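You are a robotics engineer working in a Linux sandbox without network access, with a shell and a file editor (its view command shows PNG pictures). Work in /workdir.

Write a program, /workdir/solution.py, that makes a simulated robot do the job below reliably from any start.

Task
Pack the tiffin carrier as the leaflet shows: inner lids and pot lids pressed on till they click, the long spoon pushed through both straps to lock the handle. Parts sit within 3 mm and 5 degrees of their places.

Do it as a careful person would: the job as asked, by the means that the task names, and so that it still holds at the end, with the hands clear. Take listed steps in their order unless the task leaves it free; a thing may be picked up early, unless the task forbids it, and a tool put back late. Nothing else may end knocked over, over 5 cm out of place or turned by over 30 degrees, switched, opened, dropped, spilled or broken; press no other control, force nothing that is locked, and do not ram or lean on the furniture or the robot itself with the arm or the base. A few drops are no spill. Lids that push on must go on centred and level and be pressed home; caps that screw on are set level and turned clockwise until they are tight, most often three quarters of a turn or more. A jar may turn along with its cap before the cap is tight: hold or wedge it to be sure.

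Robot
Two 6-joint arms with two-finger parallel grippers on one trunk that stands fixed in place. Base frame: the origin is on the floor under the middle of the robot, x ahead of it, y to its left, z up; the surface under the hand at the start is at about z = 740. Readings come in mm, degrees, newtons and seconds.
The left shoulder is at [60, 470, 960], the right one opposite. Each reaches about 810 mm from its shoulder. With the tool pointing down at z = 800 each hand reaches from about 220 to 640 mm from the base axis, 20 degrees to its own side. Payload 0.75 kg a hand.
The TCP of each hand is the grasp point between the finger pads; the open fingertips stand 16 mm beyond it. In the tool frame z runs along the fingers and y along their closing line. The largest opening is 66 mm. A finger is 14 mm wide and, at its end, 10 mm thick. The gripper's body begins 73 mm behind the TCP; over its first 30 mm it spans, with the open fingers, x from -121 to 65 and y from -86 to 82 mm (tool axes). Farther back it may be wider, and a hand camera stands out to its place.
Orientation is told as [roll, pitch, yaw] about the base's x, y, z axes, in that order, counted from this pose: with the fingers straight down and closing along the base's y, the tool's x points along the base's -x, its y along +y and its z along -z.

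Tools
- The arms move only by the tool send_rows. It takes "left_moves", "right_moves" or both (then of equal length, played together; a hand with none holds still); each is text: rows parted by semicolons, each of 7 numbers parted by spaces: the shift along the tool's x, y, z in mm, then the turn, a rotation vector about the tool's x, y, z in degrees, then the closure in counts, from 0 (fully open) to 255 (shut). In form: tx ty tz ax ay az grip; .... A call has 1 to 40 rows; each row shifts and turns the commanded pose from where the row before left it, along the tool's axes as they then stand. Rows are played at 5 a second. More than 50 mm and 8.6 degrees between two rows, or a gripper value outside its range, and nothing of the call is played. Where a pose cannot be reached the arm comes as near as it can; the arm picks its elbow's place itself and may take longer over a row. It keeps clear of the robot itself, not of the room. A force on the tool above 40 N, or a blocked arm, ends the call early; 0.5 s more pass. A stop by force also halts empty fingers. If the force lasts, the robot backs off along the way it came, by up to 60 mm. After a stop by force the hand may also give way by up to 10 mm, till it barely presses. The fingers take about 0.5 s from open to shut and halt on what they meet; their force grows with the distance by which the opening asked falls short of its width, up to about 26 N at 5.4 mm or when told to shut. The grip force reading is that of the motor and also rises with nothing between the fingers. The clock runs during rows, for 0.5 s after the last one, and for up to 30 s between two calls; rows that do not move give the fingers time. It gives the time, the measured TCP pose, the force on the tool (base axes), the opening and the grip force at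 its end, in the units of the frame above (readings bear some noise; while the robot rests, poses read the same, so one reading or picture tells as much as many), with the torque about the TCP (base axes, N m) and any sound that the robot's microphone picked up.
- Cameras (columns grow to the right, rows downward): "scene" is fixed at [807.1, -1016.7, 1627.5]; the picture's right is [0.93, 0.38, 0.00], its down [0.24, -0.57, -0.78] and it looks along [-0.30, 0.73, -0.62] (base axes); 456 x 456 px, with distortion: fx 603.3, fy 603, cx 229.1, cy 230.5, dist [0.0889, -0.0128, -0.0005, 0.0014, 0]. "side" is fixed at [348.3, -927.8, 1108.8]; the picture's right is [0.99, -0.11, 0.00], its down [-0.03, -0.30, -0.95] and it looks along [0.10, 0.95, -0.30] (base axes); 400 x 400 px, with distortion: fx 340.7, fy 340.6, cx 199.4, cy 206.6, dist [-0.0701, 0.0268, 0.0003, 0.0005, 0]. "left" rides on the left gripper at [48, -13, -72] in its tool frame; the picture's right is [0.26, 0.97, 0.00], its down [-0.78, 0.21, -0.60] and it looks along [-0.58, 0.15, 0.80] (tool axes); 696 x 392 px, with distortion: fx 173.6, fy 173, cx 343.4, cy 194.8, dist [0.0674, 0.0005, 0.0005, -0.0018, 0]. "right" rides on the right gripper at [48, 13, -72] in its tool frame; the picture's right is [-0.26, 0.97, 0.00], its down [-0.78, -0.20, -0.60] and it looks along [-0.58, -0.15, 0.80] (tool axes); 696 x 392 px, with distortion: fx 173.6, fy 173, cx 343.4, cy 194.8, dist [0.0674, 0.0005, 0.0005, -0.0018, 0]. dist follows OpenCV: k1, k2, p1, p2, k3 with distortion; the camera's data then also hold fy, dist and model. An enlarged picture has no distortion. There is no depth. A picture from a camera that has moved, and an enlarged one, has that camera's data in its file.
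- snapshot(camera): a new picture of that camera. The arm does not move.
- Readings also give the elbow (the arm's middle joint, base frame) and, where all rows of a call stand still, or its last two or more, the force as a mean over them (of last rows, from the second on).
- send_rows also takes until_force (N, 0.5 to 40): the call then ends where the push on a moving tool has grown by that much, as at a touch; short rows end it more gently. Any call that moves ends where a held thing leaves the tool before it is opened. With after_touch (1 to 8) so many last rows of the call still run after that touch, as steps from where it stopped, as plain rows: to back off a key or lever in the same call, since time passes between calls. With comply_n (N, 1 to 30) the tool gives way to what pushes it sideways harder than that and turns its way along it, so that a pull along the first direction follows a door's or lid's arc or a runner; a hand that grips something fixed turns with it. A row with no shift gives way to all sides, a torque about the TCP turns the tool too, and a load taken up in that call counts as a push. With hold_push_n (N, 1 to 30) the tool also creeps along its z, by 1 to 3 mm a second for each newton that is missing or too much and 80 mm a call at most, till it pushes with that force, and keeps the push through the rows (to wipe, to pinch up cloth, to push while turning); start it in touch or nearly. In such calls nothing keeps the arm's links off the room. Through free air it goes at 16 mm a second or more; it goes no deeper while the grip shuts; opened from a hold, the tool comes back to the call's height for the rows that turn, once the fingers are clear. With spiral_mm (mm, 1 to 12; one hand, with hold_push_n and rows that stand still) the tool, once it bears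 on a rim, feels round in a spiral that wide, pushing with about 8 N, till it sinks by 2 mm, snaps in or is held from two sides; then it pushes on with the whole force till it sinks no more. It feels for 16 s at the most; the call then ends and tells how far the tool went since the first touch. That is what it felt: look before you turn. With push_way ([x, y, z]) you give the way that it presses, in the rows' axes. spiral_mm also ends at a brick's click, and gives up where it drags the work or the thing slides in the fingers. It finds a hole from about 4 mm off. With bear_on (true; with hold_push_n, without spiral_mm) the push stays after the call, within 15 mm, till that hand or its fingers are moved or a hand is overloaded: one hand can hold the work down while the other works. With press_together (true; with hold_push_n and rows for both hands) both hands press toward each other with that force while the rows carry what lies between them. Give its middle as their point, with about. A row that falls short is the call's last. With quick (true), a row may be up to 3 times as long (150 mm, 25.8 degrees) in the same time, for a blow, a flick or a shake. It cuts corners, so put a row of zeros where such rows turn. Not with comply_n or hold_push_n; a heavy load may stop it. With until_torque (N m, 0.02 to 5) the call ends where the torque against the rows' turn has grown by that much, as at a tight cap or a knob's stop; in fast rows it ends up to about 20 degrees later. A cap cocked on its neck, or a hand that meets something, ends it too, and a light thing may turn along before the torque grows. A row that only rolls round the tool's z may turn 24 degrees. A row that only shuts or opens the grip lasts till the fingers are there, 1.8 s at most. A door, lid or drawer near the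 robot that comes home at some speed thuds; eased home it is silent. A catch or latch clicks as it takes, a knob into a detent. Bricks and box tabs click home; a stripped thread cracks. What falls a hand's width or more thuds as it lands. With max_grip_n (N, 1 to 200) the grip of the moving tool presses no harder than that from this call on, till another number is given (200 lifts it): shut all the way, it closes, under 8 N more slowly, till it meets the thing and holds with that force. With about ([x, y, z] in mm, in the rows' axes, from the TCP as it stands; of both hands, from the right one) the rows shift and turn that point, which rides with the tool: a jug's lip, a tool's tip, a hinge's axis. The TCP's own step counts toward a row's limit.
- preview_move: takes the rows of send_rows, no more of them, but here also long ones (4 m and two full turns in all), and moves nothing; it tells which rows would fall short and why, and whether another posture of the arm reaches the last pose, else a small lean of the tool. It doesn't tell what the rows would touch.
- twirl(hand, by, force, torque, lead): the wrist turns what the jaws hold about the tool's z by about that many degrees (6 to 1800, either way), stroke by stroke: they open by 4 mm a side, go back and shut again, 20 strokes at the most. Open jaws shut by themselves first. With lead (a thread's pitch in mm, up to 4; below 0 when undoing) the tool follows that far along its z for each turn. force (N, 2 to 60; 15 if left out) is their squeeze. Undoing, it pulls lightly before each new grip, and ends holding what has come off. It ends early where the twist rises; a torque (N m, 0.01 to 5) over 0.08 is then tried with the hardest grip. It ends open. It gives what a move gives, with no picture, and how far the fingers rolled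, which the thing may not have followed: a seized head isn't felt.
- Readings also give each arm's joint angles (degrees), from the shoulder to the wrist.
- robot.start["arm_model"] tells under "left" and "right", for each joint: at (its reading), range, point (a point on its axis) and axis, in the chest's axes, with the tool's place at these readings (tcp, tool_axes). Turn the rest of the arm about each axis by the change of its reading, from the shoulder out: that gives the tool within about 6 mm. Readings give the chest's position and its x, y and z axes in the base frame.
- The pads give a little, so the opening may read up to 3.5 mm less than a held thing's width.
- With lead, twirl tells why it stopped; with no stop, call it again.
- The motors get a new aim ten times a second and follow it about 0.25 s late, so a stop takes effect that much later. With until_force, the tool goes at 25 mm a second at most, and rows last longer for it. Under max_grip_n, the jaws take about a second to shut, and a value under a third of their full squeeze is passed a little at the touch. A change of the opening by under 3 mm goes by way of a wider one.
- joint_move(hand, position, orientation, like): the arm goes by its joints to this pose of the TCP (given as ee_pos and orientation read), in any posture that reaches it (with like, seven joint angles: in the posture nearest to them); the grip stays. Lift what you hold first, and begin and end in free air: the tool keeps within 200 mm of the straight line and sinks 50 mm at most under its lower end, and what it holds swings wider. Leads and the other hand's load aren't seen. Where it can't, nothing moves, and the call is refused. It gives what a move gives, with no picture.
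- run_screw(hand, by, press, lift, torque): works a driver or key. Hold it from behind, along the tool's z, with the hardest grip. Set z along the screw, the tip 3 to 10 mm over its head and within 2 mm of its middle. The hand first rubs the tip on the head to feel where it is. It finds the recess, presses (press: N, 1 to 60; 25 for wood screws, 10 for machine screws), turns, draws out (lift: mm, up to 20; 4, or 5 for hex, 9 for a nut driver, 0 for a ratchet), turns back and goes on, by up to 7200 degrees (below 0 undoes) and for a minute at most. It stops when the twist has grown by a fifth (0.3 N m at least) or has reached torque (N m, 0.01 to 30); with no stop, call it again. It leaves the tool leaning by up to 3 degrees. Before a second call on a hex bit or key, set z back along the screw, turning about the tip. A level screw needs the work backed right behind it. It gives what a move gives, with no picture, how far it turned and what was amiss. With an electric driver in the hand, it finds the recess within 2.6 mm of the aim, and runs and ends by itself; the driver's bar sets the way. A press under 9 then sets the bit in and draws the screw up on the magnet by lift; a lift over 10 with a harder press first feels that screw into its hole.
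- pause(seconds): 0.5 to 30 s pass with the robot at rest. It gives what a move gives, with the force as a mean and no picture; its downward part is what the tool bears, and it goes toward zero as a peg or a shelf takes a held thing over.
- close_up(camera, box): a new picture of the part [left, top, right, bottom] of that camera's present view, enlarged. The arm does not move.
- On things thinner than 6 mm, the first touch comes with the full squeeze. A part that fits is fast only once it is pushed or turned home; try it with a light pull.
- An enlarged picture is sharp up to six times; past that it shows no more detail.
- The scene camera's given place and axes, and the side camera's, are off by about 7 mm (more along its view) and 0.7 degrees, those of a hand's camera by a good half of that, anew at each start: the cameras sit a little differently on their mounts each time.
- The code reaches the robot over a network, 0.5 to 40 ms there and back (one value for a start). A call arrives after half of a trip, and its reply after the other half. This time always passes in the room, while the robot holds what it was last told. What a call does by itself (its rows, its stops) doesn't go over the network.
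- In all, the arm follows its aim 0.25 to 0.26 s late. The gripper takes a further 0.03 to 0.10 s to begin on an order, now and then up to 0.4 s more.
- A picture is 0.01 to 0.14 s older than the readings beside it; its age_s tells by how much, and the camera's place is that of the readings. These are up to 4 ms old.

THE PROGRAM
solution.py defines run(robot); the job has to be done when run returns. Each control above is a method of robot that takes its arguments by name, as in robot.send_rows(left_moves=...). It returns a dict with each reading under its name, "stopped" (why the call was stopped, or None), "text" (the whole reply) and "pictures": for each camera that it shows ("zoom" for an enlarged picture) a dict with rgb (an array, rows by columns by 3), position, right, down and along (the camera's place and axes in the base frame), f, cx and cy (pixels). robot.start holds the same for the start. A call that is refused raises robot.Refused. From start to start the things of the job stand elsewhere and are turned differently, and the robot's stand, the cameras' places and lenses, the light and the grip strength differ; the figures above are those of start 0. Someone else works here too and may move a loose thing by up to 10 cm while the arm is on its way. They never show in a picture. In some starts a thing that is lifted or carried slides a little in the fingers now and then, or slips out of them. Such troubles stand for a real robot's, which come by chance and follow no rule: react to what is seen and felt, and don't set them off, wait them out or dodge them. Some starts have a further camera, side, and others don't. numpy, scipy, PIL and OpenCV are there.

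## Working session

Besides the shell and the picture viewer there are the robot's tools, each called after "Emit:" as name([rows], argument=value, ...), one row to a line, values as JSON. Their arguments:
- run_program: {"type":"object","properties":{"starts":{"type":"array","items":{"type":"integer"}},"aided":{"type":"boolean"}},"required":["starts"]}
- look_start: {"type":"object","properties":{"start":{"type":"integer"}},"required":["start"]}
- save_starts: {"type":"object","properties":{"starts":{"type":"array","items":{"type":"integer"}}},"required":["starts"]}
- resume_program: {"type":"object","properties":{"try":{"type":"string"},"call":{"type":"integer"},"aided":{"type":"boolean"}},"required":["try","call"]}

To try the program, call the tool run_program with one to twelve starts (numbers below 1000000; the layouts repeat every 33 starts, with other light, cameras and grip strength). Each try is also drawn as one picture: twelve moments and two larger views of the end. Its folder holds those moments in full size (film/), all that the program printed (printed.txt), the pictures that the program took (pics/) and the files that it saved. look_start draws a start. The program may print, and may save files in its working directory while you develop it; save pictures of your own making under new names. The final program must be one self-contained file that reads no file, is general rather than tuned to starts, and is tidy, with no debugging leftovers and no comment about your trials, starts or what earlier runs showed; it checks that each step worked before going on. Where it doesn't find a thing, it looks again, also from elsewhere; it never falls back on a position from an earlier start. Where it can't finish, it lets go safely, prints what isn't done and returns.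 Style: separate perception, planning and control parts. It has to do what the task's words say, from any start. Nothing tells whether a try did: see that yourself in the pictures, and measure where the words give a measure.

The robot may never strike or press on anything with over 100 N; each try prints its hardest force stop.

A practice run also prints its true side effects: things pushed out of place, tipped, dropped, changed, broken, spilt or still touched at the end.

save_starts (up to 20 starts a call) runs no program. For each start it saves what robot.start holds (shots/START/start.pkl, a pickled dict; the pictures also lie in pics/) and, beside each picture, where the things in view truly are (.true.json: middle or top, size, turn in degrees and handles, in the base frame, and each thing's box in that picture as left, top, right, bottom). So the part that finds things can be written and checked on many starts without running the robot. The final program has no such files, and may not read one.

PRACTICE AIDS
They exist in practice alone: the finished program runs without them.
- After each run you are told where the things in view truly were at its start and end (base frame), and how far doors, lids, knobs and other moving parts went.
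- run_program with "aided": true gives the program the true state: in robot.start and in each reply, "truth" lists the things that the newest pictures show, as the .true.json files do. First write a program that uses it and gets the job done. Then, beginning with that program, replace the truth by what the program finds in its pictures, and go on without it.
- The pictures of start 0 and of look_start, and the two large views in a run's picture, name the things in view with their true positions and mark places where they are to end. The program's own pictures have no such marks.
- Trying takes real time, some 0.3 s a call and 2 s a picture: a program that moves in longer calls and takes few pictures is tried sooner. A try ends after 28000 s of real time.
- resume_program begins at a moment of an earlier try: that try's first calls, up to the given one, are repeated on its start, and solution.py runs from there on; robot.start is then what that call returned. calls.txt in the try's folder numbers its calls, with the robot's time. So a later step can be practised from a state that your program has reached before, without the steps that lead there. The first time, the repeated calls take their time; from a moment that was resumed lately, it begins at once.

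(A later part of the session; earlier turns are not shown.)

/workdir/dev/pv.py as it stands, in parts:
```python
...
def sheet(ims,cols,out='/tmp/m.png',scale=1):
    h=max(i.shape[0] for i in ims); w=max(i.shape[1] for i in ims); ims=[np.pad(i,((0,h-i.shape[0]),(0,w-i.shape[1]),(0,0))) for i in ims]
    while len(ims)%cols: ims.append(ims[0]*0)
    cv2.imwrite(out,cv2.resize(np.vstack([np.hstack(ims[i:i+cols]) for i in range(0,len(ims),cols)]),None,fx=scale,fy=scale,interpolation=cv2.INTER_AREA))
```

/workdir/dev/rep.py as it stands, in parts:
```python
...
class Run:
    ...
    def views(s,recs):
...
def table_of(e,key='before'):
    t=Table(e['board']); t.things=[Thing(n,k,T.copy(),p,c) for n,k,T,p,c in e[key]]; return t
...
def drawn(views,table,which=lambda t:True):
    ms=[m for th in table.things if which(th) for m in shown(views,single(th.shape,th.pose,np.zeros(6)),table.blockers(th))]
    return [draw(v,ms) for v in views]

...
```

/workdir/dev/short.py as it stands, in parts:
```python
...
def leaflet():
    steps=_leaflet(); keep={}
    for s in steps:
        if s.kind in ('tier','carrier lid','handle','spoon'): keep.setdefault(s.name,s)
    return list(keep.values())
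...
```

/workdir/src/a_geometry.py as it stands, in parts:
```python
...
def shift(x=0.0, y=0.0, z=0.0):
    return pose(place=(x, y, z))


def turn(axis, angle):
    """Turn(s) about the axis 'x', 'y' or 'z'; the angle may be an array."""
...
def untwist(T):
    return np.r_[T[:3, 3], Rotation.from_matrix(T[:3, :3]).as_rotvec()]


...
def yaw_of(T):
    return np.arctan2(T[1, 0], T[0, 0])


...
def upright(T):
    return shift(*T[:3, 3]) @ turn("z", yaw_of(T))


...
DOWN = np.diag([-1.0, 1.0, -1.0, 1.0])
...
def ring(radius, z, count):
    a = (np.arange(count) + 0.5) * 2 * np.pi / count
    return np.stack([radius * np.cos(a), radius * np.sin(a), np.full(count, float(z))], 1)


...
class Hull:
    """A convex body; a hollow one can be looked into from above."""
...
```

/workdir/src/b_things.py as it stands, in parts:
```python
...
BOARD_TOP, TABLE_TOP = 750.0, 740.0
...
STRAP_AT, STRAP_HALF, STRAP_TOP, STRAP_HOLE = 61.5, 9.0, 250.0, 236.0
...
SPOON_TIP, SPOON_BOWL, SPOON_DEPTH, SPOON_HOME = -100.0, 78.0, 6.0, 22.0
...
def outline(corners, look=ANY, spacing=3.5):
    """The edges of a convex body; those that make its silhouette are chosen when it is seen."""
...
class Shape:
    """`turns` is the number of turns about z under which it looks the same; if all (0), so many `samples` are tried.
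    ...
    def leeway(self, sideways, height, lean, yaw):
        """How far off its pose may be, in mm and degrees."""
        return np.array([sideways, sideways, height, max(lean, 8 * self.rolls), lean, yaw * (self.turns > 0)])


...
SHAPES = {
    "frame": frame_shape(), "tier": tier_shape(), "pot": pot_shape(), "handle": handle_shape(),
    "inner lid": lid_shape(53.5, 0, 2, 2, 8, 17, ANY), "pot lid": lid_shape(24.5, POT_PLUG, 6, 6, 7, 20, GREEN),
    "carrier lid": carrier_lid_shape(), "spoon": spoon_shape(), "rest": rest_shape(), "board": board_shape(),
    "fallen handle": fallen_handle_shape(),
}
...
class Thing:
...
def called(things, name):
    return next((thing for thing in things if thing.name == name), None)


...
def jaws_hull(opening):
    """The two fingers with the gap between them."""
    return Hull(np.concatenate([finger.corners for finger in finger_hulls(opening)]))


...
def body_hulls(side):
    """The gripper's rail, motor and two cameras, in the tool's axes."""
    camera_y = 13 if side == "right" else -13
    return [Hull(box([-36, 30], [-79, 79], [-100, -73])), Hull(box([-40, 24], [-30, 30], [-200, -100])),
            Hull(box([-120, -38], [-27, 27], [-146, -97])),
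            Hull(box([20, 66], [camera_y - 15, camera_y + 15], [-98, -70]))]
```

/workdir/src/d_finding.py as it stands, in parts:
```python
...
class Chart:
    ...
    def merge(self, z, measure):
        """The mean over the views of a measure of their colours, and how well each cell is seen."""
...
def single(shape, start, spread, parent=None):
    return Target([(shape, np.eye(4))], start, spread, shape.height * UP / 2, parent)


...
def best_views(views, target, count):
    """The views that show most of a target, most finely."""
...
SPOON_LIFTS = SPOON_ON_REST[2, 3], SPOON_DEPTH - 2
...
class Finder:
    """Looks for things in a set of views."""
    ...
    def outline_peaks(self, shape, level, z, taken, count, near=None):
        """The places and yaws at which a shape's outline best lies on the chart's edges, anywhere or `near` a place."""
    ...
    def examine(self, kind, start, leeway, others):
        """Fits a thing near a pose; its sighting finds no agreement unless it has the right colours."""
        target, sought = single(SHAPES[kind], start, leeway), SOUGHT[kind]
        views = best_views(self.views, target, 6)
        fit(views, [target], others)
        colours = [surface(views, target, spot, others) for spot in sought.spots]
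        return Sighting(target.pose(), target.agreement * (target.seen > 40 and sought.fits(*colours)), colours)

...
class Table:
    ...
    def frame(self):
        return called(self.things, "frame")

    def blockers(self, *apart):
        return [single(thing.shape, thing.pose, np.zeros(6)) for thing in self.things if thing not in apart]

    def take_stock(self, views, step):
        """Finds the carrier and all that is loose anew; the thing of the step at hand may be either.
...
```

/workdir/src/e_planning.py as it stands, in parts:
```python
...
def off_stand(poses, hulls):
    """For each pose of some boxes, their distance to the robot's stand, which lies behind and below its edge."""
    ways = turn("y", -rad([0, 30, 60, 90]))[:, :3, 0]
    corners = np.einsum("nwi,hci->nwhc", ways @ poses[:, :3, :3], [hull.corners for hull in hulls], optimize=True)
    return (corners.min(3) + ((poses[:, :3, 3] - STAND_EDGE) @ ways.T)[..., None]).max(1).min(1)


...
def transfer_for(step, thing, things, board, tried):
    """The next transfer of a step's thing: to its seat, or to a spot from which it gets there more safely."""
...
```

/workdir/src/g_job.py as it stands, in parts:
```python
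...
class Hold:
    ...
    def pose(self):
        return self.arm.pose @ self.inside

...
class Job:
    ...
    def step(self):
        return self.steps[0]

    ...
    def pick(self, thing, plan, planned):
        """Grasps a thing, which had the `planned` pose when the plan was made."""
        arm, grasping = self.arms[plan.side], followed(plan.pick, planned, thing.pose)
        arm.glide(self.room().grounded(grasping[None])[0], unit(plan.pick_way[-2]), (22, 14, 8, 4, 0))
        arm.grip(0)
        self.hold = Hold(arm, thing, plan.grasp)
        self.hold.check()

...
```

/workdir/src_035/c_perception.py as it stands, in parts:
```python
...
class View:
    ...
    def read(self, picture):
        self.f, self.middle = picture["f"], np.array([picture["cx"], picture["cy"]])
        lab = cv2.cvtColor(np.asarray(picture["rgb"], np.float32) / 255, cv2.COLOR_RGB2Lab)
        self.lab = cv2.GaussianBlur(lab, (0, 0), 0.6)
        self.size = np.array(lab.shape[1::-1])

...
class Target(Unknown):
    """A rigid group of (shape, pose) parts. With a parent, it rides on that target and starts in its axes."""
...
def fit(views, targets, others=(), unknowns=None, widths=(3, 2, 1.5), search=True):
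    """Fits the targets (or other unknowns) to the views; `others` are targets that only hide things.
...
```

```bash
cd /workdir; for s in 208 210 225; do echo "#### $s"; awk '/== pick spoon/{p=1} p' runs/036_start$s/log.txt | grep -v "carrier went" | tail -n +8 | cut -c1-190 | sed 's/stack.*|//' | awk '/align/{a=$0;next} /inspect/&&!d{print a; d=1} {buf[n++]=$0} d{ if(!f){for(i=n-7;i<n-1;i++)print buf[i]; f=1}; print}' | head -38; done; cat src/c_perception.py
```

```text
#### 208
[439 595]    align* (1.8 -34.2 -0.1) ERR(0.7 1.8 1.9) hand(-0.0 -0.0 -0.0)(-0.0 -0.0 -0.0) lean 0.5/1 fr (463.2 -32.0 752.3) 0.4 -90.1 W3 W5 523/74 FAIL316/55 =314/70
[435 595]      glide (1.0 -0.0 0.6)
[446 600]      glide (0.7 0.0 0.9)
[451 602]      glide (0.1 1.8 0.2)
[455 604]      glide (-1.0 0.5 0.4)
[460 605]      glide (0.9 -0.5 0.5)
[461 606]      glide (0.2 1.1 -0.4)
[469 614]    inspect False  (1.8 2.9 -0.6) 10.8 TRUE(2.0 -0.1 -3.0) tilt 11 frame (465.0 -29.0) -90.0 W2 W4 724/79 435/71 =434/72
[474 617]    inspect False  (2.5 3.0 -0.4) 10.0 TRUE(2.0 -0.2 -3.0) tilt 11 frame (465.0 -29.0) -90.0 W2 W2 656/76 421/68 =436/75
[474 617] == pick spoon right rating 32 tilt 15 heading 89>90 again
[483 634]      glide (0.9 0.5 -0.0)
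[484 635]    grasp: seen-survey (-1.6 -1.7 1.4) tool err (-0.6 -0.9 0.2) width 27.0 460/80
[486 637]      glide (0.1 -1.1 0.1)
[487 638]      glide (0.8 -1.5 0.5)
[488 638]      glide (0.4 -0.7 0.6)
[489 639]      glide (-0.2 0.2 0.5)
[497 647]    inspect False  (-2.0 0.2 -0.1) 10.7 TRUE(-2.0 -0.9 -3.0) tilt 11 frame (465.0 -29.0) -90.0 W2 W3 678/83 450/68 =449/76
[502 650]    inspect False  (-1.3 1.0 -0.9) 3.9 TRUE(-2.0 -1.2 -3.0) tilt 11 frame (465.0 -29.0) -90.0 W1 W2 714/78 423/64 =411/68
[502 650] == pick spoon right rating 31 tilt 22 heading 90>90 again
[511 667]      glide (-1.2 0.9 -0.1)
[512 668]    grasp: seen-survey (-1.3 -2.4 1.2) tool err (-1.6 -0.4 0.5) width 28.0 449/78
[514 670]      glide (0.1 -0.6 -0.1)
[515 670]      glide (0.1 -2.0 -0.2)
[516 671]      glide (0.4 0.4 0.0)
[524 679]    inspect False  (-1.9 -2.3 2.6) 11.0 TRUE(-2.0 -1.0 -3.0) tilt 11 frame (465.0 -29.0) -90.0 W2 W3 724/77 452/65 =466/64
[529 682]    inspect False  (-2.0 -0.1 -2.0) 11.4 TRUE(-2.0 -1.0 -3.0) tilt 11 frame (465.0 -29.0) -90.0 W2 W2 725/81 355/72 =370/76
[529 682] == pick spoon right rating 31 tilt 8 heading 91>90 again
[538 698]      glide (0.7 0.7 0.3)
[539 699]    grasp: seen-survey (-1.4 -1.9 0.5) tool err (-1.6 -1.8 -0.2) width 27.5 493/83
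[541 701]      glide (0.8 -1.1 0.2)
[542 702]      glide (1.3 -0.8 -0.3)
[543 702]      glide (0.6 -0.8 -1.0)
[544 703]      glide (-1.0 0.5 -0.7)
[552 711]    inspect True  (-0.0 -0.7 0.6) 0.4 TRUE(-2.0 -1.5 -2.0) tilt 71 frame (465.0 -30.0) -89.0 W3 W5 730/80 447/63 =FAIL443/59
[554 719] end cpu 152
#### 210
[407 582]    align* (-0.4 -33.5 -1.1) ERR(-0.7 -1.5 0.9) hand(-0.0 -0.0 0.0)(0.0 -0.0 -0.0) lean 0.4/2 fr (468.5 -34.9 753.3) 0.4 -90.7 W4 WFAIL1 529/64 FAIL240/55 =241/60
[414 587]      glide (-0.7 -0.7 -0.9)
[419 590]      glide (-0.6 0.3 0.2)
[423 591]      glide (0.8 -0.1 0.8)
[428 592]      glide (1.0 -1.9 -0.8)
[429 593]      glide (-1.2 0.5 -0.7)
[430 594]      glide (-0.3 1.6 -0.9)
[438 602]    inspect False  (-1.7 0.8 -0.9) 9.4 TRUE(-3.0 -1.1 -3.0) tilt 11 frame (465.0 -30.0) -90.0 W4 W4 575/68 FAIL356/58 =307/62
[443 606]    inspect False  (-2.1 -0.5 0.4) 11.0 TRUE(-3.0 -0.9 -3.0) tilt 11 frame (465.0 -30.0) -90.0 W2 W1 569/77 390/67 =393/67
[443 606] == pick spoon right rating 32 tilt 15 heading 89>90 again
[452 622]      glide (-0.3 0.5 0.0)
[453 623]    grasp: seen-survey (-1.5 -0.8 0.3) tool err (-0.8 0.1 0.1) width 28.0 448/77
[455 625]      glide (1.3 -1.7 0.0)
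[456 626]      glide (-1.1 2.5 0.4)
[464 634]    inspect True  (-0.8 0.4 -0.0) 0.1 TRUE(-4.0 -1.0 -3.0) tilt 11 frame (465.0 -30.0) -90.0 W4 W2 592/69 FAIL404/57 =FAIL404/58
[466 641] end cpu 174
#### 225
[385 481]    align* (1.6 -34.9 -0.2) ERR(0.7 -0.9 1.8) hand(0.0 0.0 -0.0)(-0.0 -0.0 -0.0) lean 0.3/1 fr (411.7 78.6 752.8) 0.4 -89.7 W2 W2 433/84 247/70 =247/71
[392 486]      glide (-1.4 1.8 0.2)
[397 488]      glide (1.2 1.3 0.5)
[401 489]      glide (0.5 1.3 0.6)
[406 491]      glide (-0.7 -0.5 0.1)
[407 492]      glide (1.0 -0.3 0.7)
[408 492]      glide (1.2 0.1 0.8)
[416 502]    inspect False  (3.8 2.9 0.7) 3.8 TRUE(4.0 0.7 -3.0) tilt 5 frame (415.0 71.0) -91.0 W2 W2 862/83 425/67 =428/67
[421 505]    inspect False  (4.0 2.8 0.6) 4.4 TRUE(4.0 0.8 -3.0) tilt 5 frame (415.0 71.0) -91.0 W3 W3 828/84 431/65 =428/68
[421 505] == pick spoon right rating 31 tilt 30 heading 90>90 again
[430 522]      glide (-0.1 -0.5 -0.3)
[431 523]    grasp: seen-survey (0.4 1.2 0.7) tool err (-0.8 0.0 0.4) width 27.0 456/81
[433 524]      glide (0.4 -1.2 0.4)
[434 525]      glide (-0.1 -1.1 0.8)
[435 526]      glide (-0.0 0.9 0.7)
[443 535]    inspect False  (-2.1 1.1 -0.8) 10.5 TRUE(-2.0 -2.3 -3.0) tilt 11 frame (415.0 71.0) -91.0 W3 W4 876/87 421/75 =418/73
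[448 539]    inspect False  (-2.0 0.2 0.3) 10.6 TRUE(-2.0 -2.1 -3.0) tilt 11 frame (415.0 71.0) -91.0 W3 W4 842/86 437/72 =437/75
[448 539] == pick spoon right rating 30 tilt 22 heading 89>91 again
[457 556]      glide (0.2 -0.8 -1.0)
[458 558]    grasp: seen-survey (0.5 2.3 0.1) tool err (1.0 -0.4 0.9) width 27.0 441/75
[460 559]      glide (-0.1 -0.6 0.8)
[461 560]      glide (0.7 -1.1 0.5)
[462 561]      glide (1.0 -0.5 0.6)
[463 562]      glide (0.7 0.4 0.4)
[471 571]    inspect True  (-0.8 -2.6 -0.9) 10.1 TRUE(-1.0 -1.3 -3.0) tilt 11 frame (415.0 71.0) -91.0 W3 W3 865/87 446/68 =446/69
[473 580] end cpu 153


# ======================================================================================
# Perception: models' edges fitted to the hand cameras' pictures
# ======================================================================================

def camera_pose(picture):
    u, _, v = np.linalg.svd(np.transpose([picture["right"], picture["down"], picture["along"]]))
    return pose(u @ v, picture["position"])


class Unknown:
    """Some numbers to be fitted: their present values and how far off zero they may be."""

    def __init__(self, spread):
        self.spread = np.array(spread, float)
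        self.error = np.zeros(len(spread))


class ArmModel(Unknown):
    """Where a hand and its camera truly are, given the motors' readings.

    The errors are those of the joints' zeros, of the arm's foot and of the camera's mount.
    The tool is reckoned between the fingertips, which lie a little beside the wrist's axis.
    """
    BESIDE = shift(3.3, 0.7)

    def __init__(self, side, told_mount):
        super().__init__(np.r_[rad([0.7, 0.7, 0.7, 3, 3, 3]), [5, 5, 5], [4, 4, 4], rad([0.5, 0.5, 0.5])])
        self.side, self.told_mount = side, told_mount

    def tool(self, q):
        return shift(*self.error[6:9]) @ forward(self.side, q + self.error[:6]) @ self.BESIDE

    def joints(self, T):
        return inverse(self.side, within_reach(self.side, shift(*-self.error[6:9]) @ T @ inv(self.BESIDE))) - self.error[:6]

    def mount(self):
        return shift(*self.error[9:12]) @ inv(self.BESIDE) @ self.told_mount @ twist(np.r_[0, 0, 0, self.error[12:]])

    def joints_in(self, picture):
        return inverse(self.side, camera_pose(picture) @ inv(self.told_mount))


class View:
    """An undistorted picture from a hand's camera."""

    def __init__(self, picture, model, opening):
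        self.model, self.opening, self.hand = model, opening, finger_hulls(round(opening))
        self.q = model.joints_in(picture)
        self.read(picture)

    def read(self, picture):
        self.f, self.middle = picture["f"], np.array([picture["cx"], picture["cy"]])
        lab = cv2.cvtColor(np.asarray(picture["rgb"], np.float32) / 255, cv2.COLOR_RGB2Lab)
        self.lab = cv2.GaussianBlur(lab, (0, 0), 0.6)
        self.size = np.array(lab.shape[1::-1])

    def tool(self):
        return self.model.tool(self.q)

    def mount(self):
        return self.model.mount()

    def camera(self):
        return self.tool() @ self.mount()

    def limbs(self):
        """The corners of the convex parts of the arm that took the picture."""
        tool_pose, side = self.tool(), self.model.side
        knuckles = np.array([wrist_of(tool_pose), elbow_of(side, self.q), SHOULDER[side]])[:, None] + box(*[[-35, 35]] * 3)
        return [*(apply(tool_pose, hull.corners) for hull in (*self.hand, *body_hulls(side))),
                *(np.r_[a, b] for a, b in zip(knuckles[:-1], knuckles[1:]))]

    def pixels(self, points):
        """Pixels of points given in the camera's axes."""
        return points[..., :2] / np.maximum(points[..., 2:], 1) * self.f + self.middle

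    def colours(self, pixels):
        return cv2.remap(self.lab, pixels.astype(np.float32), None, cv2.INTER_LINEAR, borderMode=cv2.BORDER_REPLICATE)

    def free(self):
        """A mask of the picture without the fingers."""
        mask = np.ones(self.lab.shape[:2], np.uint8)
        for hull in self.hand:
            corners = apply(inv(self.mount()), hull.corners)
            points = np.linspace(corners[:, None], corners[None], 8).reshape(-1, 3)
            cv2.fillConvexPoly(mask, cv2.convexHull(self.pixels(points[points[:, 2] > 5]).astype(np.int32)), 0)
        return mask

    def shows(self, points, others=(), own=()):
        """Which points (camera's axes) are in the picture, and not behind the hand or a (shape, pose) body."""
        pixels = self.pixels(points)
        shown = (points[:, 2] > 15) & ((pixels > 3) & (pixels < self.size - 4)).all(1)
        blockers = [(shape.hulls, inv(T), 1.2, 6) for shape, T in others] + [(shape.hulls, inv(T), -0.8, 6) for shape, T in own]
        for hulls, from_camera, swell, short in [(self.hand, self.mount(), 1.0, 0), *blockers]:
            for hull in hulls:
                shown[shown] = ~hull.hides(from_camera[:3, 3], apply(from_camera, points[shown]), swell, short)
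        return shown


class Watch(View):
    """A picture from afar of the hand that took the first of some views; their arms hide things in it.

    Its model is how far off its camera is for that hand.
    """

    def __init__(self, picture, camera, views, doubt=1.0):
        self.model = Unknown(doubt * np.r_[5, 5, 8, rad([0.3, 0.3, 0.3])])
        self.working = views[0].tool()
        self.told_mount = inv(self.working) @ camera
        limbs = [Hull(apply(inv(self.working), corners)) for view in views for corners in view.limbs()]
        self.hand = [limb for limb in limbs if limb.distance(self.told_mount[:3, 3]) > 12]
        self.read(picture)

    def tool(self):
        return self.working

    def mount(self):
        return self.told_mount @ twist(self.model.error)

    def move(self, change):
        """Moves the camera along with what it was fitted to."""
        self.told_mount = inv(self.working) @ change @ self.working @ self.told_mount


class Target(Unknown):
    """A rigid group of (shape, pose) parts. With a parent, it rides on that target and starts in its axes."""

    def __init__(self, parts, start, spread, pivot=(0, 0, 0), parent=None):
        super().__init__(np.r_[spread[:3], rad(spread[3:])])
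        self.parts, self.start, self.parent = parts, start, parent
        self.to_pivot, self.from_pivot = shift(*pivot), shift(*np.negative(pivot))
        self.seen = self.agreement = 0.0

    def pose(self):
        own = self.start @ self.to_pivot @ twist(self.error) @ self.from_pivot
        return self.parent.pose() @ own if self.parent else own

    def in_camera(self, view):
        return inv(view.camera()) @ self.pose()

    def bodies(self, view):
        T = self.in_camera(view)
        return [(shape, T @ part) for shape, part in self.parts]

    def edges(self, view, others):
        """The edges that show past other bodies: points, tangents and outward ways in the camera's axes, and looks.

        Where an edge lies against another body it is left out.
        """
        own = self.bodies(view)
        parts = [silhouette(shape.edges, T) for shape, T in own]
        rows, owners = np.concatenate(parts), np.repeat(np.arange(len(own)), [len(part) for part in parts])
        shown = view.shows(rows[:, :3], others, own)
        for k, (shape, T) in enumerate([*own, *others]):
            for hull in shape.hulls:
                shown[shown] = (owners[shown] == k) | (np.abs(hull.distance(apply(inv(T), rows[shown, :3]))) > 2.0)
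        return rows[shown]

    @property
    def support(self):
        return self.seen * self.agreement

    @property
    def found(self):
        return self.seen >= 20 and self.agreement > 0.6

    @property
    def absent(self):
        return self.seen >= 40 and self.agreement < 0.45


class Fingers(Target):
    """The fingertips, whose place in the picture tells how the camera sits on the hand."""

    def __init__(self):
        super().__init__([], np.eye(4), np.zeros(6))

    def in_camera(self, view):
        return inv(view.mount())

    def edges(self, view, others):
        return silhouette(finger_edges(view.opening), self.in_camera(view))


def silhouette(edges, T):
    """Of a shape's edges, those that part a face seen from a face turned away, as the camera has them."""
    eye = inv(T)[:3, 3] - edges[:, :3]
    edges = edges[(edges[:, 3:6] * eye).sum(1) * (edges[:, 6:9] * eye).sum(1) < 0]
    one, other = edges[:, 3:6] @ T[:3, :3].T, edges[:, 6:9] @ T[:3, :3].T
    return np.c_[apply(T, edges[:, :3]), unit(np.cross(one, other)), unit(one + other), edges[:, 9]]


FINEST_MM, FINEST_PIXELS = 0.3, 0.5
OUTWARD_CHANGE = {DARK: [1, 0, 0], GREEN: [0, 1, 0], BLUE: [0, 0, 1]}


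def edge_strengths(profiles, looks):
    """How much each place on the colour profiles looks like the edge that is sought there."""
    change = profiles[:, 8:-4] - profiles[:, 4:-8]
    strength = norm(change, axis=2)
    for look, way in OUTWARD_CHANGE.items():
        strength[looks == look] = change[looks == look] @ way
    light = cv2.blur(profiles[..., 0], (3, 1))
    sides = light[:, :-12], light[:, 12:]
    bright = light[:, 6:-6] - 0.7 * np.maximum(*sides) - 0.3 * np.minimum(*sides)
    strength[looks == BEAD] = 1.5 * bright[looks == BEAD]
    return strength


class Match:
    """Where a target's edges may truly lie in a view, and how the unknowns would move them.

    Distances count in steps across the edge, each the finest that the picture and the models allow.
    """

    def __init__(self, view, target, others, unknowns, reach=None):
        edges = target.edges(view, others)
        across = np.cross(edges[:, 3:6], unit(edges[:, :3]))
        edges = edges[norm(across, axis=1) > 0.12]
        points, pixels = edges[:, :3], view.pixels(edges[:, :3])
        along = unit(view.pixels(points + 0.1 * edges[:, 3:6]) - pixels)
        normal = along[:, ::-1] * [-1, 1]
        normal *= np.sign((normal * (view.pixels(points + 0.1 * edges[:, 6:9]) - pixels)).sum(1, keepdims=True))
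        gradient = np.c_[normal, -(normal * points[:, :2]).sum(1) / points[:, 2]] * view.f / points[:, 2:]
        step = np.maximum(FINEST_PIXELS, FINEST_MM * norm(gradient, axis=1))[:, None]
        self.rates = self.differentiate(view, target, unknowns, points, gradient / step)
        self.target, self.view, self.pixels, self.count = target, view, pixels, len(points)
        if reach is None:
            spread = np.concatenate([unknown.spread for unknown in unknowns])
            reach = min(2.5 * norm(self.rates * spread, axis=1).max(initial=0) + 4, 90)
        offsets = np.arange(-int(reach) - 7, int(reach) + 8)
        self.offsets, self.strengths = np.zeros((2, self.count, 6))
        if self.count:
            lines = pixels[:, None] + offsets[:, None] * (step * normal)[:, None]
            profiles = sum(view.colours(lines + k * (step * along)[:, None]) for k in (-2.5, 0, 2.5)) / 3
            self.pick_peaks(edge_strengths(profiles, edges[:, 9]), offsets[7:-7])

    @staticmethod
    def differentiate(view, target, unknowns, points, gradient):
        back = inv(target.in_camera(view))
        columns = []
        for unknown in unknowns:
            for k, spread in enumerate(unknown.spread):
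                if unknown in (target, target.parent, view.model):
                    unknown.error[k] += 1e-5
                    moved = apply(target.in_camera(view) @ back, points)
                    unknown.error[k] -= 1e-5
                    columns.append(((moved - points) * gradient).sum(1) / 1e-5)
                else:
                    columns.append(np.zeros(len(points)))
        return np.transpose(columns)

    def pick_peaks(self, strength, offsets):
        before, here, after = strength[:, :-2], strength[:, 1:-1], strength[:, 2:]
        peaks = np.where((here > before) & (here >= after), np.maximum(here - 1.5, 0), 0)
        exact = offsets + 0.5 * (after - before) / np.maximum(2 * here - before - after, 1e-3)
        best = np.argsort(-peaks, axis=1)[:, :6]
        peaks = np.take_along_axis(peaks, best, 1)
        self.offsets, self.strengths = np.take_along_axis(exact, best, 1) * (peaks > 0), peaks / (peaks + 5)


def stack(matches):
    return [np.concatenate([getattr(m, name) for m in matches]) for name in ("rates", "offsets", "strengths")]


def scatter_search(rates, offsets, strengths, spread):
    """The change of the unknowns that lays most edges on peaks, by ever finer random trials."""
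    random = np.random.default_rng(0)
    keep = random.permutation(len(rates))[:160]
    rates, offsets, strengths = (a[keep].astype(np.float32) for a in (rates * spread, offsets, strengths))
    stiffness = rates.T.astype(float) @ rates / len(rates)
    trials = 1.2 * random.normal(size=(1500, len(spread)))
    for width in np.geomspace(max(np.sqrt(np.trace(stiffness)) / 4, 1.5), 1.2, 4):
        misses = (trials.astype(np.float32) @ rates.T)[..., None] - offsets
        score = (strengths / (1 + (misses / width)**2)).max(2).mean(1) - 0.004 * (trials**2).sum(1)
        best = trials[np.argsort(-score)[:25]]
        jitter = np.linalg.cholesky(inv(8 * stiffness / width**2 + 3 * np.eye(len(spread))))
        trials = np.r_[best, np.repeat(best, 16, axis=0) + random.normal(size=(400, len(spread))) @ jitter.T]
    return best[0] * spread


def pull_to_peaks(rates, offsets, strengths, spread, error, widths):
    """The change of the unknowns that draws the edges onto the peaks near them, and its covariance."""
    rates, change = rates * spread, np.zeros(len(spread))
    for width in widths:
        misses = offsets - (rates @ change)[:, None]
        pulls = strengths**2 * np.exp(-0.5 * (misses / width)**2)
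        pulls /= (pulls.sum(1, keepdims=True) + 0.08) * max(width, 3.0)**2
        stiffness = rates.T @ (rates * pulls.sum(1)[:, None]) + np.eye(len(spread))
        change += np.linalg.solve(stiffness, rates.T @ (pulls * misses).sum(1) - change - error / (spread + 1e-9))
    return change * spread, inv(stiffness) * np.outer(spread, spread)


def fit(views, targets, others=(), unknowns=None, widths=(3, 2, 1.5), search=True):
    """Fits the targets (or other unknowns) to the views; `others` are targets that only hide things.

    Each target is told how many edge points were `seen` and what share of them found `agreement`.
    """
    unknowns = unknowns or targets

    def match(chosen, free, reach):
        matches = []
        for view in views:
            bodies = [(owner, body) for owner in [*targets, *others] for body in owner.bodies(view)]
            matches += [Match(view, target, [body for owner, body in bodies if owner is not target], free, reach)
                        for target in chosen]
        return matches

    for unknown in unknowns if search else ():
        rates, offsets, strengths = stack(match([unknown] if unknown in targets else targets, [unknown], None))
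        if len(rates) > 8:
            unknown.error += scatter_search(rates, offsets, strengths, unknown.spread)
    for width in widths:
        matches = match(targets, unknowns, 2.5 * width + 3)
        spread, error = (np.concatenate([getattr(u, name) for u in unknowns]) for name in ("spread", "error"))
        change, covariance = pull_to_peaks(*stack(matches), spread, error, [width] * 6)
        ends = np.cumsum([len(unknown.spread) for unknown in unknowns])[:-1]
        for unknown, part, doubt in zip(unknowns, np.split(change, ends), np.split(np.sqrt(np.diag(covariance)), ends)):
            unknown.error, unknown.doubt = unknown.error + part, doubt
    for target in targets:
        rates, offsets, strengths = stack([m for m in matches if m.target is target])
        near = np.abs(offsets - (rates @ change)[:, None]) < 2.0
        target.seen, target.agreement = len(rates), (near & (strengths > 0.25)).any(1).sum() / max(len(rates), 1)
    return matches
```

```bash
cd /workdir; cat dev/pv.py; cat > /tmp/s1.py <<'EOF'
exec(open('/workdir/dev/rep.py').read())
import sys
ims=[]
for name,k in (('036_start210',-1),('036_start203',-1),('036_start225',-1)):
    r=Run(name); n,e=r.round[k]; t=table_of(e,'after'); vs=r.views(e['views'])
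    print(name,n,[v.cam for v in vs])
    ims+=[cv2.resize(i,(696,392)) for i in drawn(vs[:2],t,lambda th:th.kind in('spoon','handle','frame'))]
cv2.imwrite('/tmp/m.png',np.vstack([np.hstack(ims[i:i+2]) for i in range(0,len(ims),2)]))
EOF
OMP_NUM_THREADS=1 python3 /tmp/s1.py
```

```text
import sys,time; sys.path.insert(0,'/workdir/dev')
from data import *
from scipy.optimize import least_squares
exec(''.join(open('/workdir/'+f).read() for f in ['src/a_geometry.py','src/b_things.py','src/c_perception.py','src/d_finding.py','src/e_planning.py','src/f_control.py','src/g_job.py','dev/truthworld.py']))
np.set_printoptions(precision=1,suppress=True,linewidth=200)
def toolpose(r,h): return pose(Rotation.from_euler('xyz',r[h+'_orientation'],degrees=True).as_matrix()@DOWN[:3,:3],r[h+'_ee_pos'])
def survey(run):
    log,pics=load(run); st=log[0][2]
    def told(h):
        m0=inv(toolpose(st,h))@camera_pose(st['pictures'][h])
        return m0@twist(np.median([untwist(inv(m0)@inv(toolpose(p['read'],h))@camera_pose(p)) for p in pics if p['cam']==h],0))
    models={h:ArmModel(h,told(h)) for h in('left','right')}
    V={h:[View(p,models[h],p['read'][h+'_grip_width']) for p in pics if p['cam']==h and 'dist' not in p][:11] for h in models}
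    truth={(t['name'],tuple(t['centre'])):t for p in pics+[st] for t in p['truth'] or []}
    return models,V,list(truth.values())
def draw(view,matches=(),k=1,hulls=False):
    im=(255*cv2.cvtColor(view.lab,cv2.COLOR_Lab2BGR).clip(0,1)**.8).astype(np.uint8); im=cv2.resize(im,None,fx=k,fy=k,interpolation=cv2.INTER_CUBIC)
    for m in matches:
        if m.view is view:
            ok=((np.abs(m.offsets)<2)&(m.strengths>.25)).any(1)
            for p,o in zip(m.pixels,ok): cv2.circle(im,tuple((((p+.5)*k-.5)*16).astype(int)),12,(0,255,0) if o else (0,0,255),-1,cv2.LINE_AA,4)
    if hulls:
        for h in finger_hulls(round(view.opening)):
            c=np.concatenate([np.linspace(a,b,12) for a in h.corners for b in h.corners]); C=apply(inv(view.model.mount()),c); C=C[C[:,2]>5]
            cv2.polylines(im,[cv2.convexHull((view.pixels(C)*k).astype(np.int32))],True,(0,255,255),1)
    return im
def sheet(ims,cols,out='/tmp/m.png',scale=1):
    h=max(i.shape[0] for i in ims); w=max(i.shape[1] for i in ims); ims=[np.pad(i,((0,h-i.shape[0]),(0,w-i.shape[1]),(0,0))) for i in ims]
    while len(ims)%cols: ims.append(ims[0]*0)
    cv2.imwrite(out,cv2.resize(np.vstack([np.hstack(ims[i:i+cols]) for i in range(0,len(ims),cols)]),None,fx=scale,fy=scale,interpolation=cv2.INTER_AREA))
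036_start210 464 ['right', 'right', 'left', 'scene']
036_start203 515 ['right', 'right', 'left', 'scene']
036_start225 471 ['right', 'right', 'left', 'scene']
```

View /tmp/m.png

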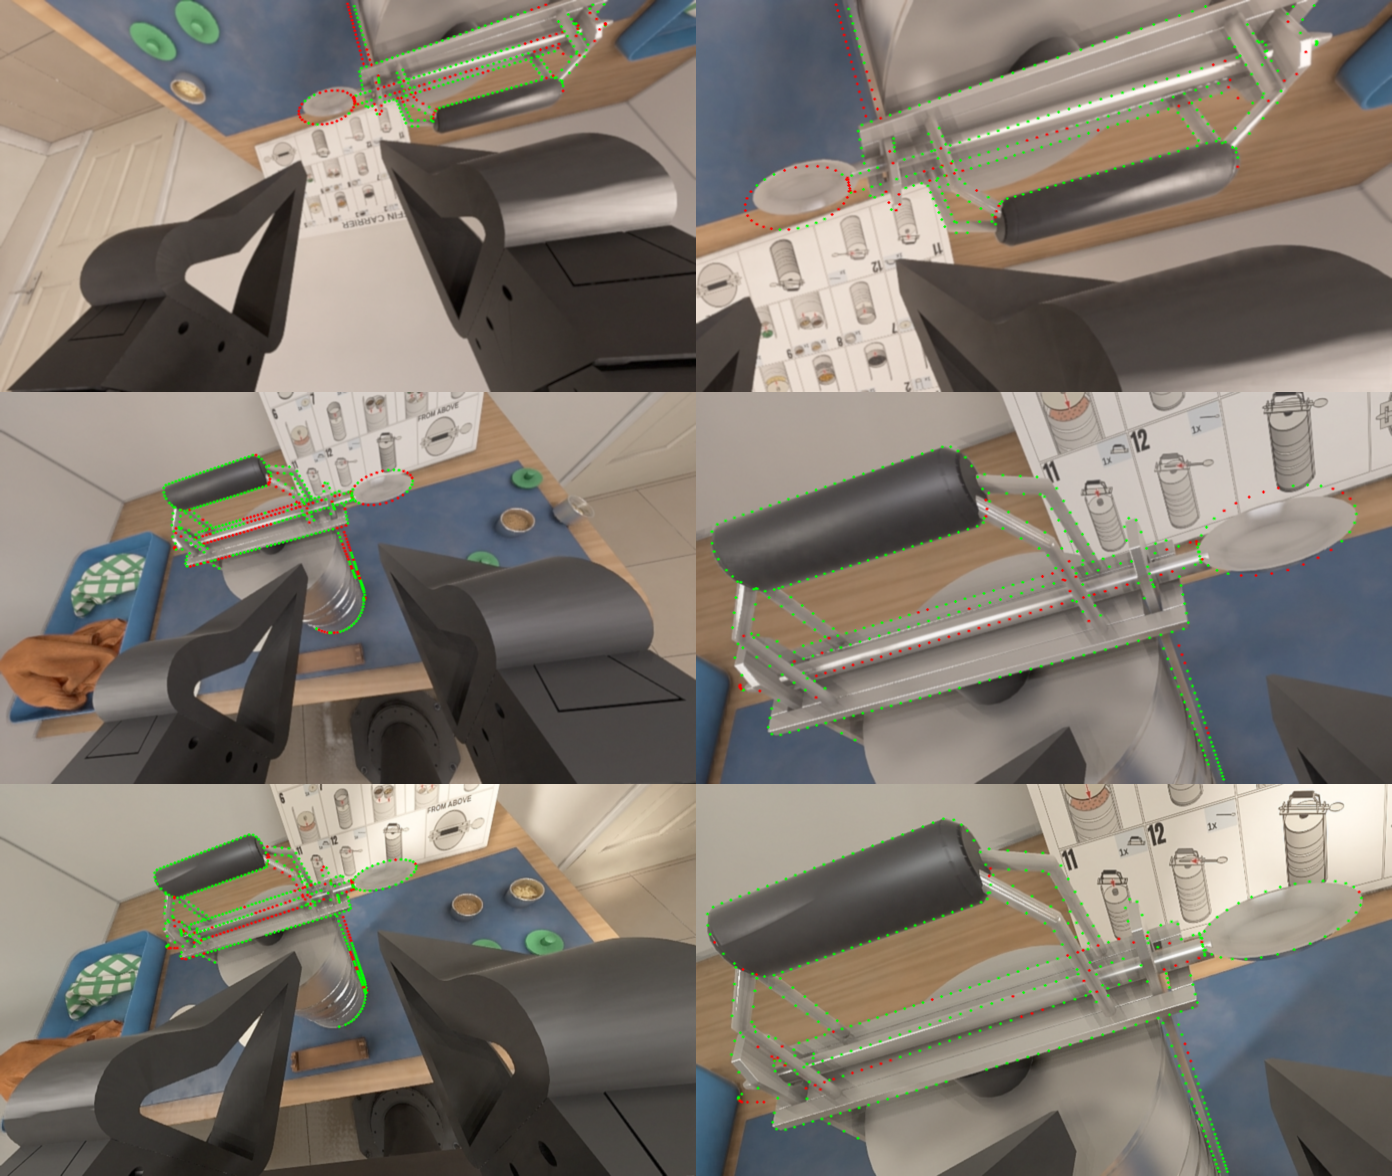

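```bash
cd /workdir; ls runs/036_start208 | head; sed -n 484,492p runs/036_start208/calls.txt | cut -c1-400; cat > /tmp/s2.py <<'EOF'
exec(open('/workdir/dev/rep.py').read())
import sys
bowl=np.r_[ring(1, 0, 32) * [22, 15, 0] + [SPOON_BOWL, 0, 0], [[SPOON_BOWL, 0, -SPOON_DEPTH]]]
BOWL=Shape(bowl,[Hull(bowl)],outline(bowl),0,100,turns=1,rolls=True)
def measure(t,views,th):
    out=[]
    for roll in rad(np.arange(-90,90,22.5)+11):
        tg=Target([(BOWL,np.eye(4))],t.frame.pose@shift(SPOON_HOME,0,STRAP_HOLE-1.6)@turn('x',roll),[4,1,1,6,0,0],[SPOON_BOWL,0,0])
        fit(views,[tg],t.blockers(th)); out.append(tg)
    return max(out,key=lambda t:t.agreement)
for s in sys.argv[1:]:
    r=Run('036_start'+s)
    for n,e in r.round:
        if e['step']!='spoon' or not e['after'][e['thing']][3]: continue
        t=table_of(e,'after'); vs=r.views(e['views'][:2]); th=t.things[e['thing']]
        tr={x['name']:x for v in vs for x in v.truth}
        a,b=tr.get('long spoon'),tr.get('carrier frame'); F=upright(t.frame.pose)
        true=F[:3,:3].T@(np.array(a['centre'])-b['centre']) if a and b else None
        t0=time.time(); tg=measure(t,vs,th); off=untwist(inv(t.frame.pose@shift(22,0,STRAP_HOLE))@tg.pose()); old=(inv(t.frame.pose)@th.pose)[0,3]-22
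        print(s,n,'true %.1f'%(true[0]-22),a.get('tilt'),'old %.1f'%old,'new',off[:3],round(deg(off[3])),tg.seen,round(tg.agreement,2),'err %.1f'%(off[0]-true[0]+22),'%.1fs'%(time.time()-t0),flush=True)
EOF
export OMP_NUM_THREADS=1; python3 /tmp/s2.py 201 203 205 208 210 > /tmp/a.txt & python3 /tmp/s2.py 213 216 221 224 225 > /tmp/b.txt; wait; cat /tmp/a.txt /tmp/b.txt
```

```text
calls.txt
events.pkl
film
film.png
log.txt
pics
printed.txt
solution.py
484 635.3 s send_rows
485 636.2 s send_rows
486 637.0 s send_rows
487 637.8 s send_rows
488 638.5 s send_rows
489 639.2 s send_rows
490 640.0 s send_rows
491 640.9 s send_rows
492 643.0 s send_rows
201 494 true -4.0 11 old -2.8 new [-3.   1.5 -0.1] -9 64 0.92 err 1.0 0.9s
201 499 true -4.0 11 old -3.3 new [-3.5  1.9 -0.5] -9 64 0.95 err 0.5 1.2s
201 521 true -0.0 11 old 0.7 new [ 0.4  0.5 -0.3] -10 64 1.0 err 0.4 0.8s
203 515 true -1.0 11 old -0.2 new [-0.4  1.1 -0.5] -10 64 0.97 err 0.6 0.8s
205 517 true -6.9 79 old -5.0 new [-5.4  0.6 -1.3] -82 62 0.79 err 1.6 0.8s
205 522 true -6.9 79 old -6.3 new [-5.3  0.4 -1.4] -82 62 0.84 err 1.6 0.9s
205 544 true -3.0 34 old -0.7 new [-1.  -0.1 -1.5] -33 68 0.81 err 2.0 0.9s
208 469 true 2.0 11 old 1.8 new [ 1.5  0.8 -0.6] -11 64 0.92 err -0.5 1.2s
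208 474 true 2.0 11 old 2.5 new [2.2 1.  0.2] -11 64 0.94 err 0.2 0.8s
208 497 true -2.0 11 old -2.0 new [-2.4  0.5 -1.1] -11 64 0.92 err -0.4 0.8s
208 502 true -2.0 11 old -1.3 new [-1.6  0.1 -0.8] -9 64 0.94 err 0.5 0.8s
208 524 true -2.0 11 old -1.9 new [-2.   0.6 -0.8] -11 64 0.97 err 0.0 0.8s
208 529 true -2.0 11 old -2.0 new [-2.1  0.5 -1. ] -11 64 0.95 err -0.1 0.8s
208 552 true -2.0 71 old -0.0 new [-2.1 -0.6 -2.1] -76 64 0.88 err -0.1 0.8s
210 438 true -3.0 11 old -1.7 new [-1.9 -0.5 -1.4] -9 64 0.95 err 1.1 1.0s
210 443 true -3.0 11 old -2.1 new [-2.3 -0.1 -1.2] -11 64 1.0 err 0.7 1.0s
210 464 true -4.0 11 old -0.8 new [-5.1 -1.8 -3. ] -11 64 0.95 err -1.1 0.9s
213 463 true -3.0 6 old -1.9 new [-2.1  0.8 -0. ] -5 64 0.97 err 0.9 0.9s
213 468 true -3.0 6 old -2.7 new [-3.   1.2 -0.2] -6 64 0.98 err 0.0 0.9s
213 492 true -2.0 11 old -0.8 new [-1.1  0.8 -0.9] -9 64 0.98 err 0.9 1.0s
216 444 true 2.1 11 old 3.0 new [ 2.5  0.3 -0.6] -11 64 0.98 err 0.4 0.8s
216 449 true 2.0 11 old 5.4 new [ 4.   1.6 -0.7] -12 64 0.94 err 1.9 0.8s
216 474 true -6.0 11 old -4.1 new [-3.6  0.5 -1.7] -11 64 0.98 err 2.4 0.8s
216 479 true -6.1 11 old -5.1 new [-5.6 -1.5 -2.4] -10 64 0.98 err 0.5 0.8s
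216 502 true -2.0 11 old -0.8 new [-1.4 -0.4 -0.9] -10 64 1.0 err 0.6 0.9s
221 423 true -4.0 11 old -4.0 new [-3.9 -0.2 -2. ] -14 64 0.97 err 0.1 1.1s
221 430 true -4.0 11 old -4.4 new [-4.3 -1.2 -2.4] -83 64 0.98 err -0.3 1.1s
221 452 true -2.0 11 old -1.7 new [-1.8  1.1 -0.6] -11 64 0.98 err 0.2 0.8s
221 457 true -2.0 11 old -2.0 new [-1.9  1.1 -0.5] -11 64 0.94 err 0.1 0.8s
221 482 true -1.0 12 old -2.0 new [-1.9 -1.2 -2.4] -11 64 0.95 err -0.9 0.8s
221 489 true -1.0 12 old -1.6 new [-1.7 -1.3 -1.1] -14 64 0.97 err -0.7 0.9s
221 512 true -3.0 11 old -2.7 new [-2.7 -1.  -1.5] -13 64 0.97 err 0.2 0.8s
221 519 true -3.0 11 old -3.1 new [-3.  -0.7 -1.8] -11 64 0.97 err -0.0 0.8s
221 541 true -2.0 11 old -1.4 new [-1.3  0.5 -0.9] -11 64 0.97 err 0.7 0.8s
224 486 true -5.0 1 old -3.9 new [-4.   0.3 -0.4] 1 64 0.97 err 1.0 0.8s
224 491 true -5.0 1 old -3.7 new [-3.6  0.9 -0.2] 2 64 0.98 err 1.4 0.9s
224 514 true -3.0 11 old -1.1 new [-1.4  0.9 -0.2] -10 64 1.0 err 1.6 0.9s
225 416 true 4.0 5 old 3.8 new [ 3.5  1.4 -0.1] -4 64 0.89 err -0.5 0.7s
225 421 true 4.0 5 old 4.0 new [3.5 1.2 0. ] -5 64 0.94 err -0.5 0.8s
225 443 true -2.0 11 old -2.1 new [-1.9 -0.1 -1.4] -10 64 0.94 err 0.1 0.8s
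225 448 true -2.0 11 old -2.0 new [-2.   0.2 -0.9] -11 64 0.97 err 0.0 0.7s
225 471 true -1.0 11 old -0.8 new [-0.6 -0.4 -1.7] -9 64 0.92 err 0.4 0.7s
```

```bash
cd /workdir; cat > /tmp/s3.py <<'EOF'
exec(open('/workdir/dev/rep.py').read())
for name,ks in (('036_start229',(1,2)),):
  r=Run(name)
  for k in ks:
    n,e=r.stock[k]; t=table_of(e); views=r.views(e['views']); step=[s for s in leaflet() if s.name==e['step']][0]
    print(n,t.take_stock(views,step)); th=called(t.things,step.name)
    pickle.dump(([(x.name,x.kind,x.pose,x.packed,x.closed) for x in t.things],t.board),open(f'/tmp/st229_{k}.pkl','wb'))
    tr=transfer_for(step,th,t.things,t.board,[]); p=tr.plan
    print(p.side,p.rating,p.pick[:3,3],deg(yaw_of(p.pick@DOWN)),'body',off_stand(p.pick[None],body_hulls(p.side)),'fingers',off_stand(p.pick[None],[jaws_hull(22)]),p.pick_way[0])
EOF
cat > /tmp/s4.py <<'EOF'
exec(open('/workdir/dev/rep.py').read())
r=Run('036_start220'); print([(n,e['step']) for n,e in r.stock])
n,e=r.stock[-1]; t=table_of(e); views=r.views(e['views']); f=Finder(views,t.board)
known=[x for x in t.things if x.kind!='spoon']
print([(x.name,x.place) for x in t.things if x.kind in('spoon','rest')])
for lift in SPOON_LIFTS:
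    for sc,pl,yw in f.outline_peaks(SHAPES['spoon'],0,BOARD_TOP+lift,[x for x in known if x.kind!='rest'],7): print(lift,round(sc,2),pl,round(deg(yw)))
others=[single(x.shape,x.pose,np.zeros(6)) for x in known]
for z in (754,758,762):
    s=f.examine('spoon',shift(282,65,z)@turn('z',rad(-34)),SHAPES['spoon'].leeway(3,4,4,3),others); print(z,s.agreement,s.pose[:3,3],deg(untwist(turn('z',rad(34))@s.pose)[3:]),s.colours)
im,w=f.chart.merge(756,lambda lab:lab[...,0]); a=np.dstack([f.chart.merge(756,lambda lab:lab[...,k])[0] for k in range(3)]).astype(np.float32)
im=(255*cv2.cvtColor(a,cv2.COLOR_Lab2BGR).clip(0,1)).astype(np.uint8)
tg=single(SHAPES['spoon'],s.pose,np.zeros(6)); vs=best_views(views,tg,4); t.things=known+[Thing('spoon','spoon',s.pose)]
ims=drawn(vs,t,lambda x:x.kind=='spoon')
sheet([cv2.resize(im,(696,343))]+ims[:3],2)
EOF
export OMP_NUM_THREADS=1; python3 /tmp/s3.py > /tmp/a.txt 2>&1 & python3 /tmp/s4.py > /tmp/b.txt 2>&1; wait; cat /tmp/a.txt /tmp/b.txt
```

```text
200 []
right 32.28329432823273 [177.3 -52.3 802.8] 100.08947835339164 body [22.6] fingers [-39.8] [  1.1 -11.1  79.2]
241 []
right 32.283888575125005 [177.4 -52.4 802.8] 100.11532304653825 body [22.5] fingers [-39.8] [  0.9 -11.2  79.2]
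[(36, 'rice tier'), (234, 'empty tier'), (268, 'empty tier'), (302, 'empty tier'), (345, 'empty tier'), (560, 'handle'), (594, 'handle'), (628, 'handle'), (704, 'spoon'), (738, 'spoon'), (772, 'spoon'), (806, 'spoon')]
[('rest', array([313.5,  94.1, 750.8]))]
19.0 0.32 [ 540. -366.] 183
19.0 0.32 [ 468. -346.] 163
19.0 0.31 [ 384. -364.] 355
19.0 0.3 [294. 108.] 275
19.0 0.3 [286. 158.] 103
19.0 0.3 [394. 514.] 355
19.0 0.29 [ 394. -238.] 269
4.0 0.44 [ 388. -364.] 355
4.0 0.43 [ 544. -366.] 183
4.0 0.35 [280. 342.] 92
4.0 0.34 [ 634. -260.] 83
4.0 0.34 [388. 520.] 355
4.0 0.33 [ 654. -262.] 95
4.0 0.32 [456. 520.] 355
754 0.5341130604288499 [282.4  63.8 756.5] [-13.1 -12.9   0.2] [array([40.5,  2.2, -1. ,  1.1], dtype=float32)]
758 0.519455252918288 [281.3  65.5 759. ] [ -8.6 -11.8   1. ] [array([41.5,  2.1, -0.5,  1.5], dtype=float32)]
762 0.5886939571150097 [280.4  66.3 760.6] [  7.6 -13.4   2.8] [array([48.6,  1.6, -0. ,  2. ], dtype=float32)]
```

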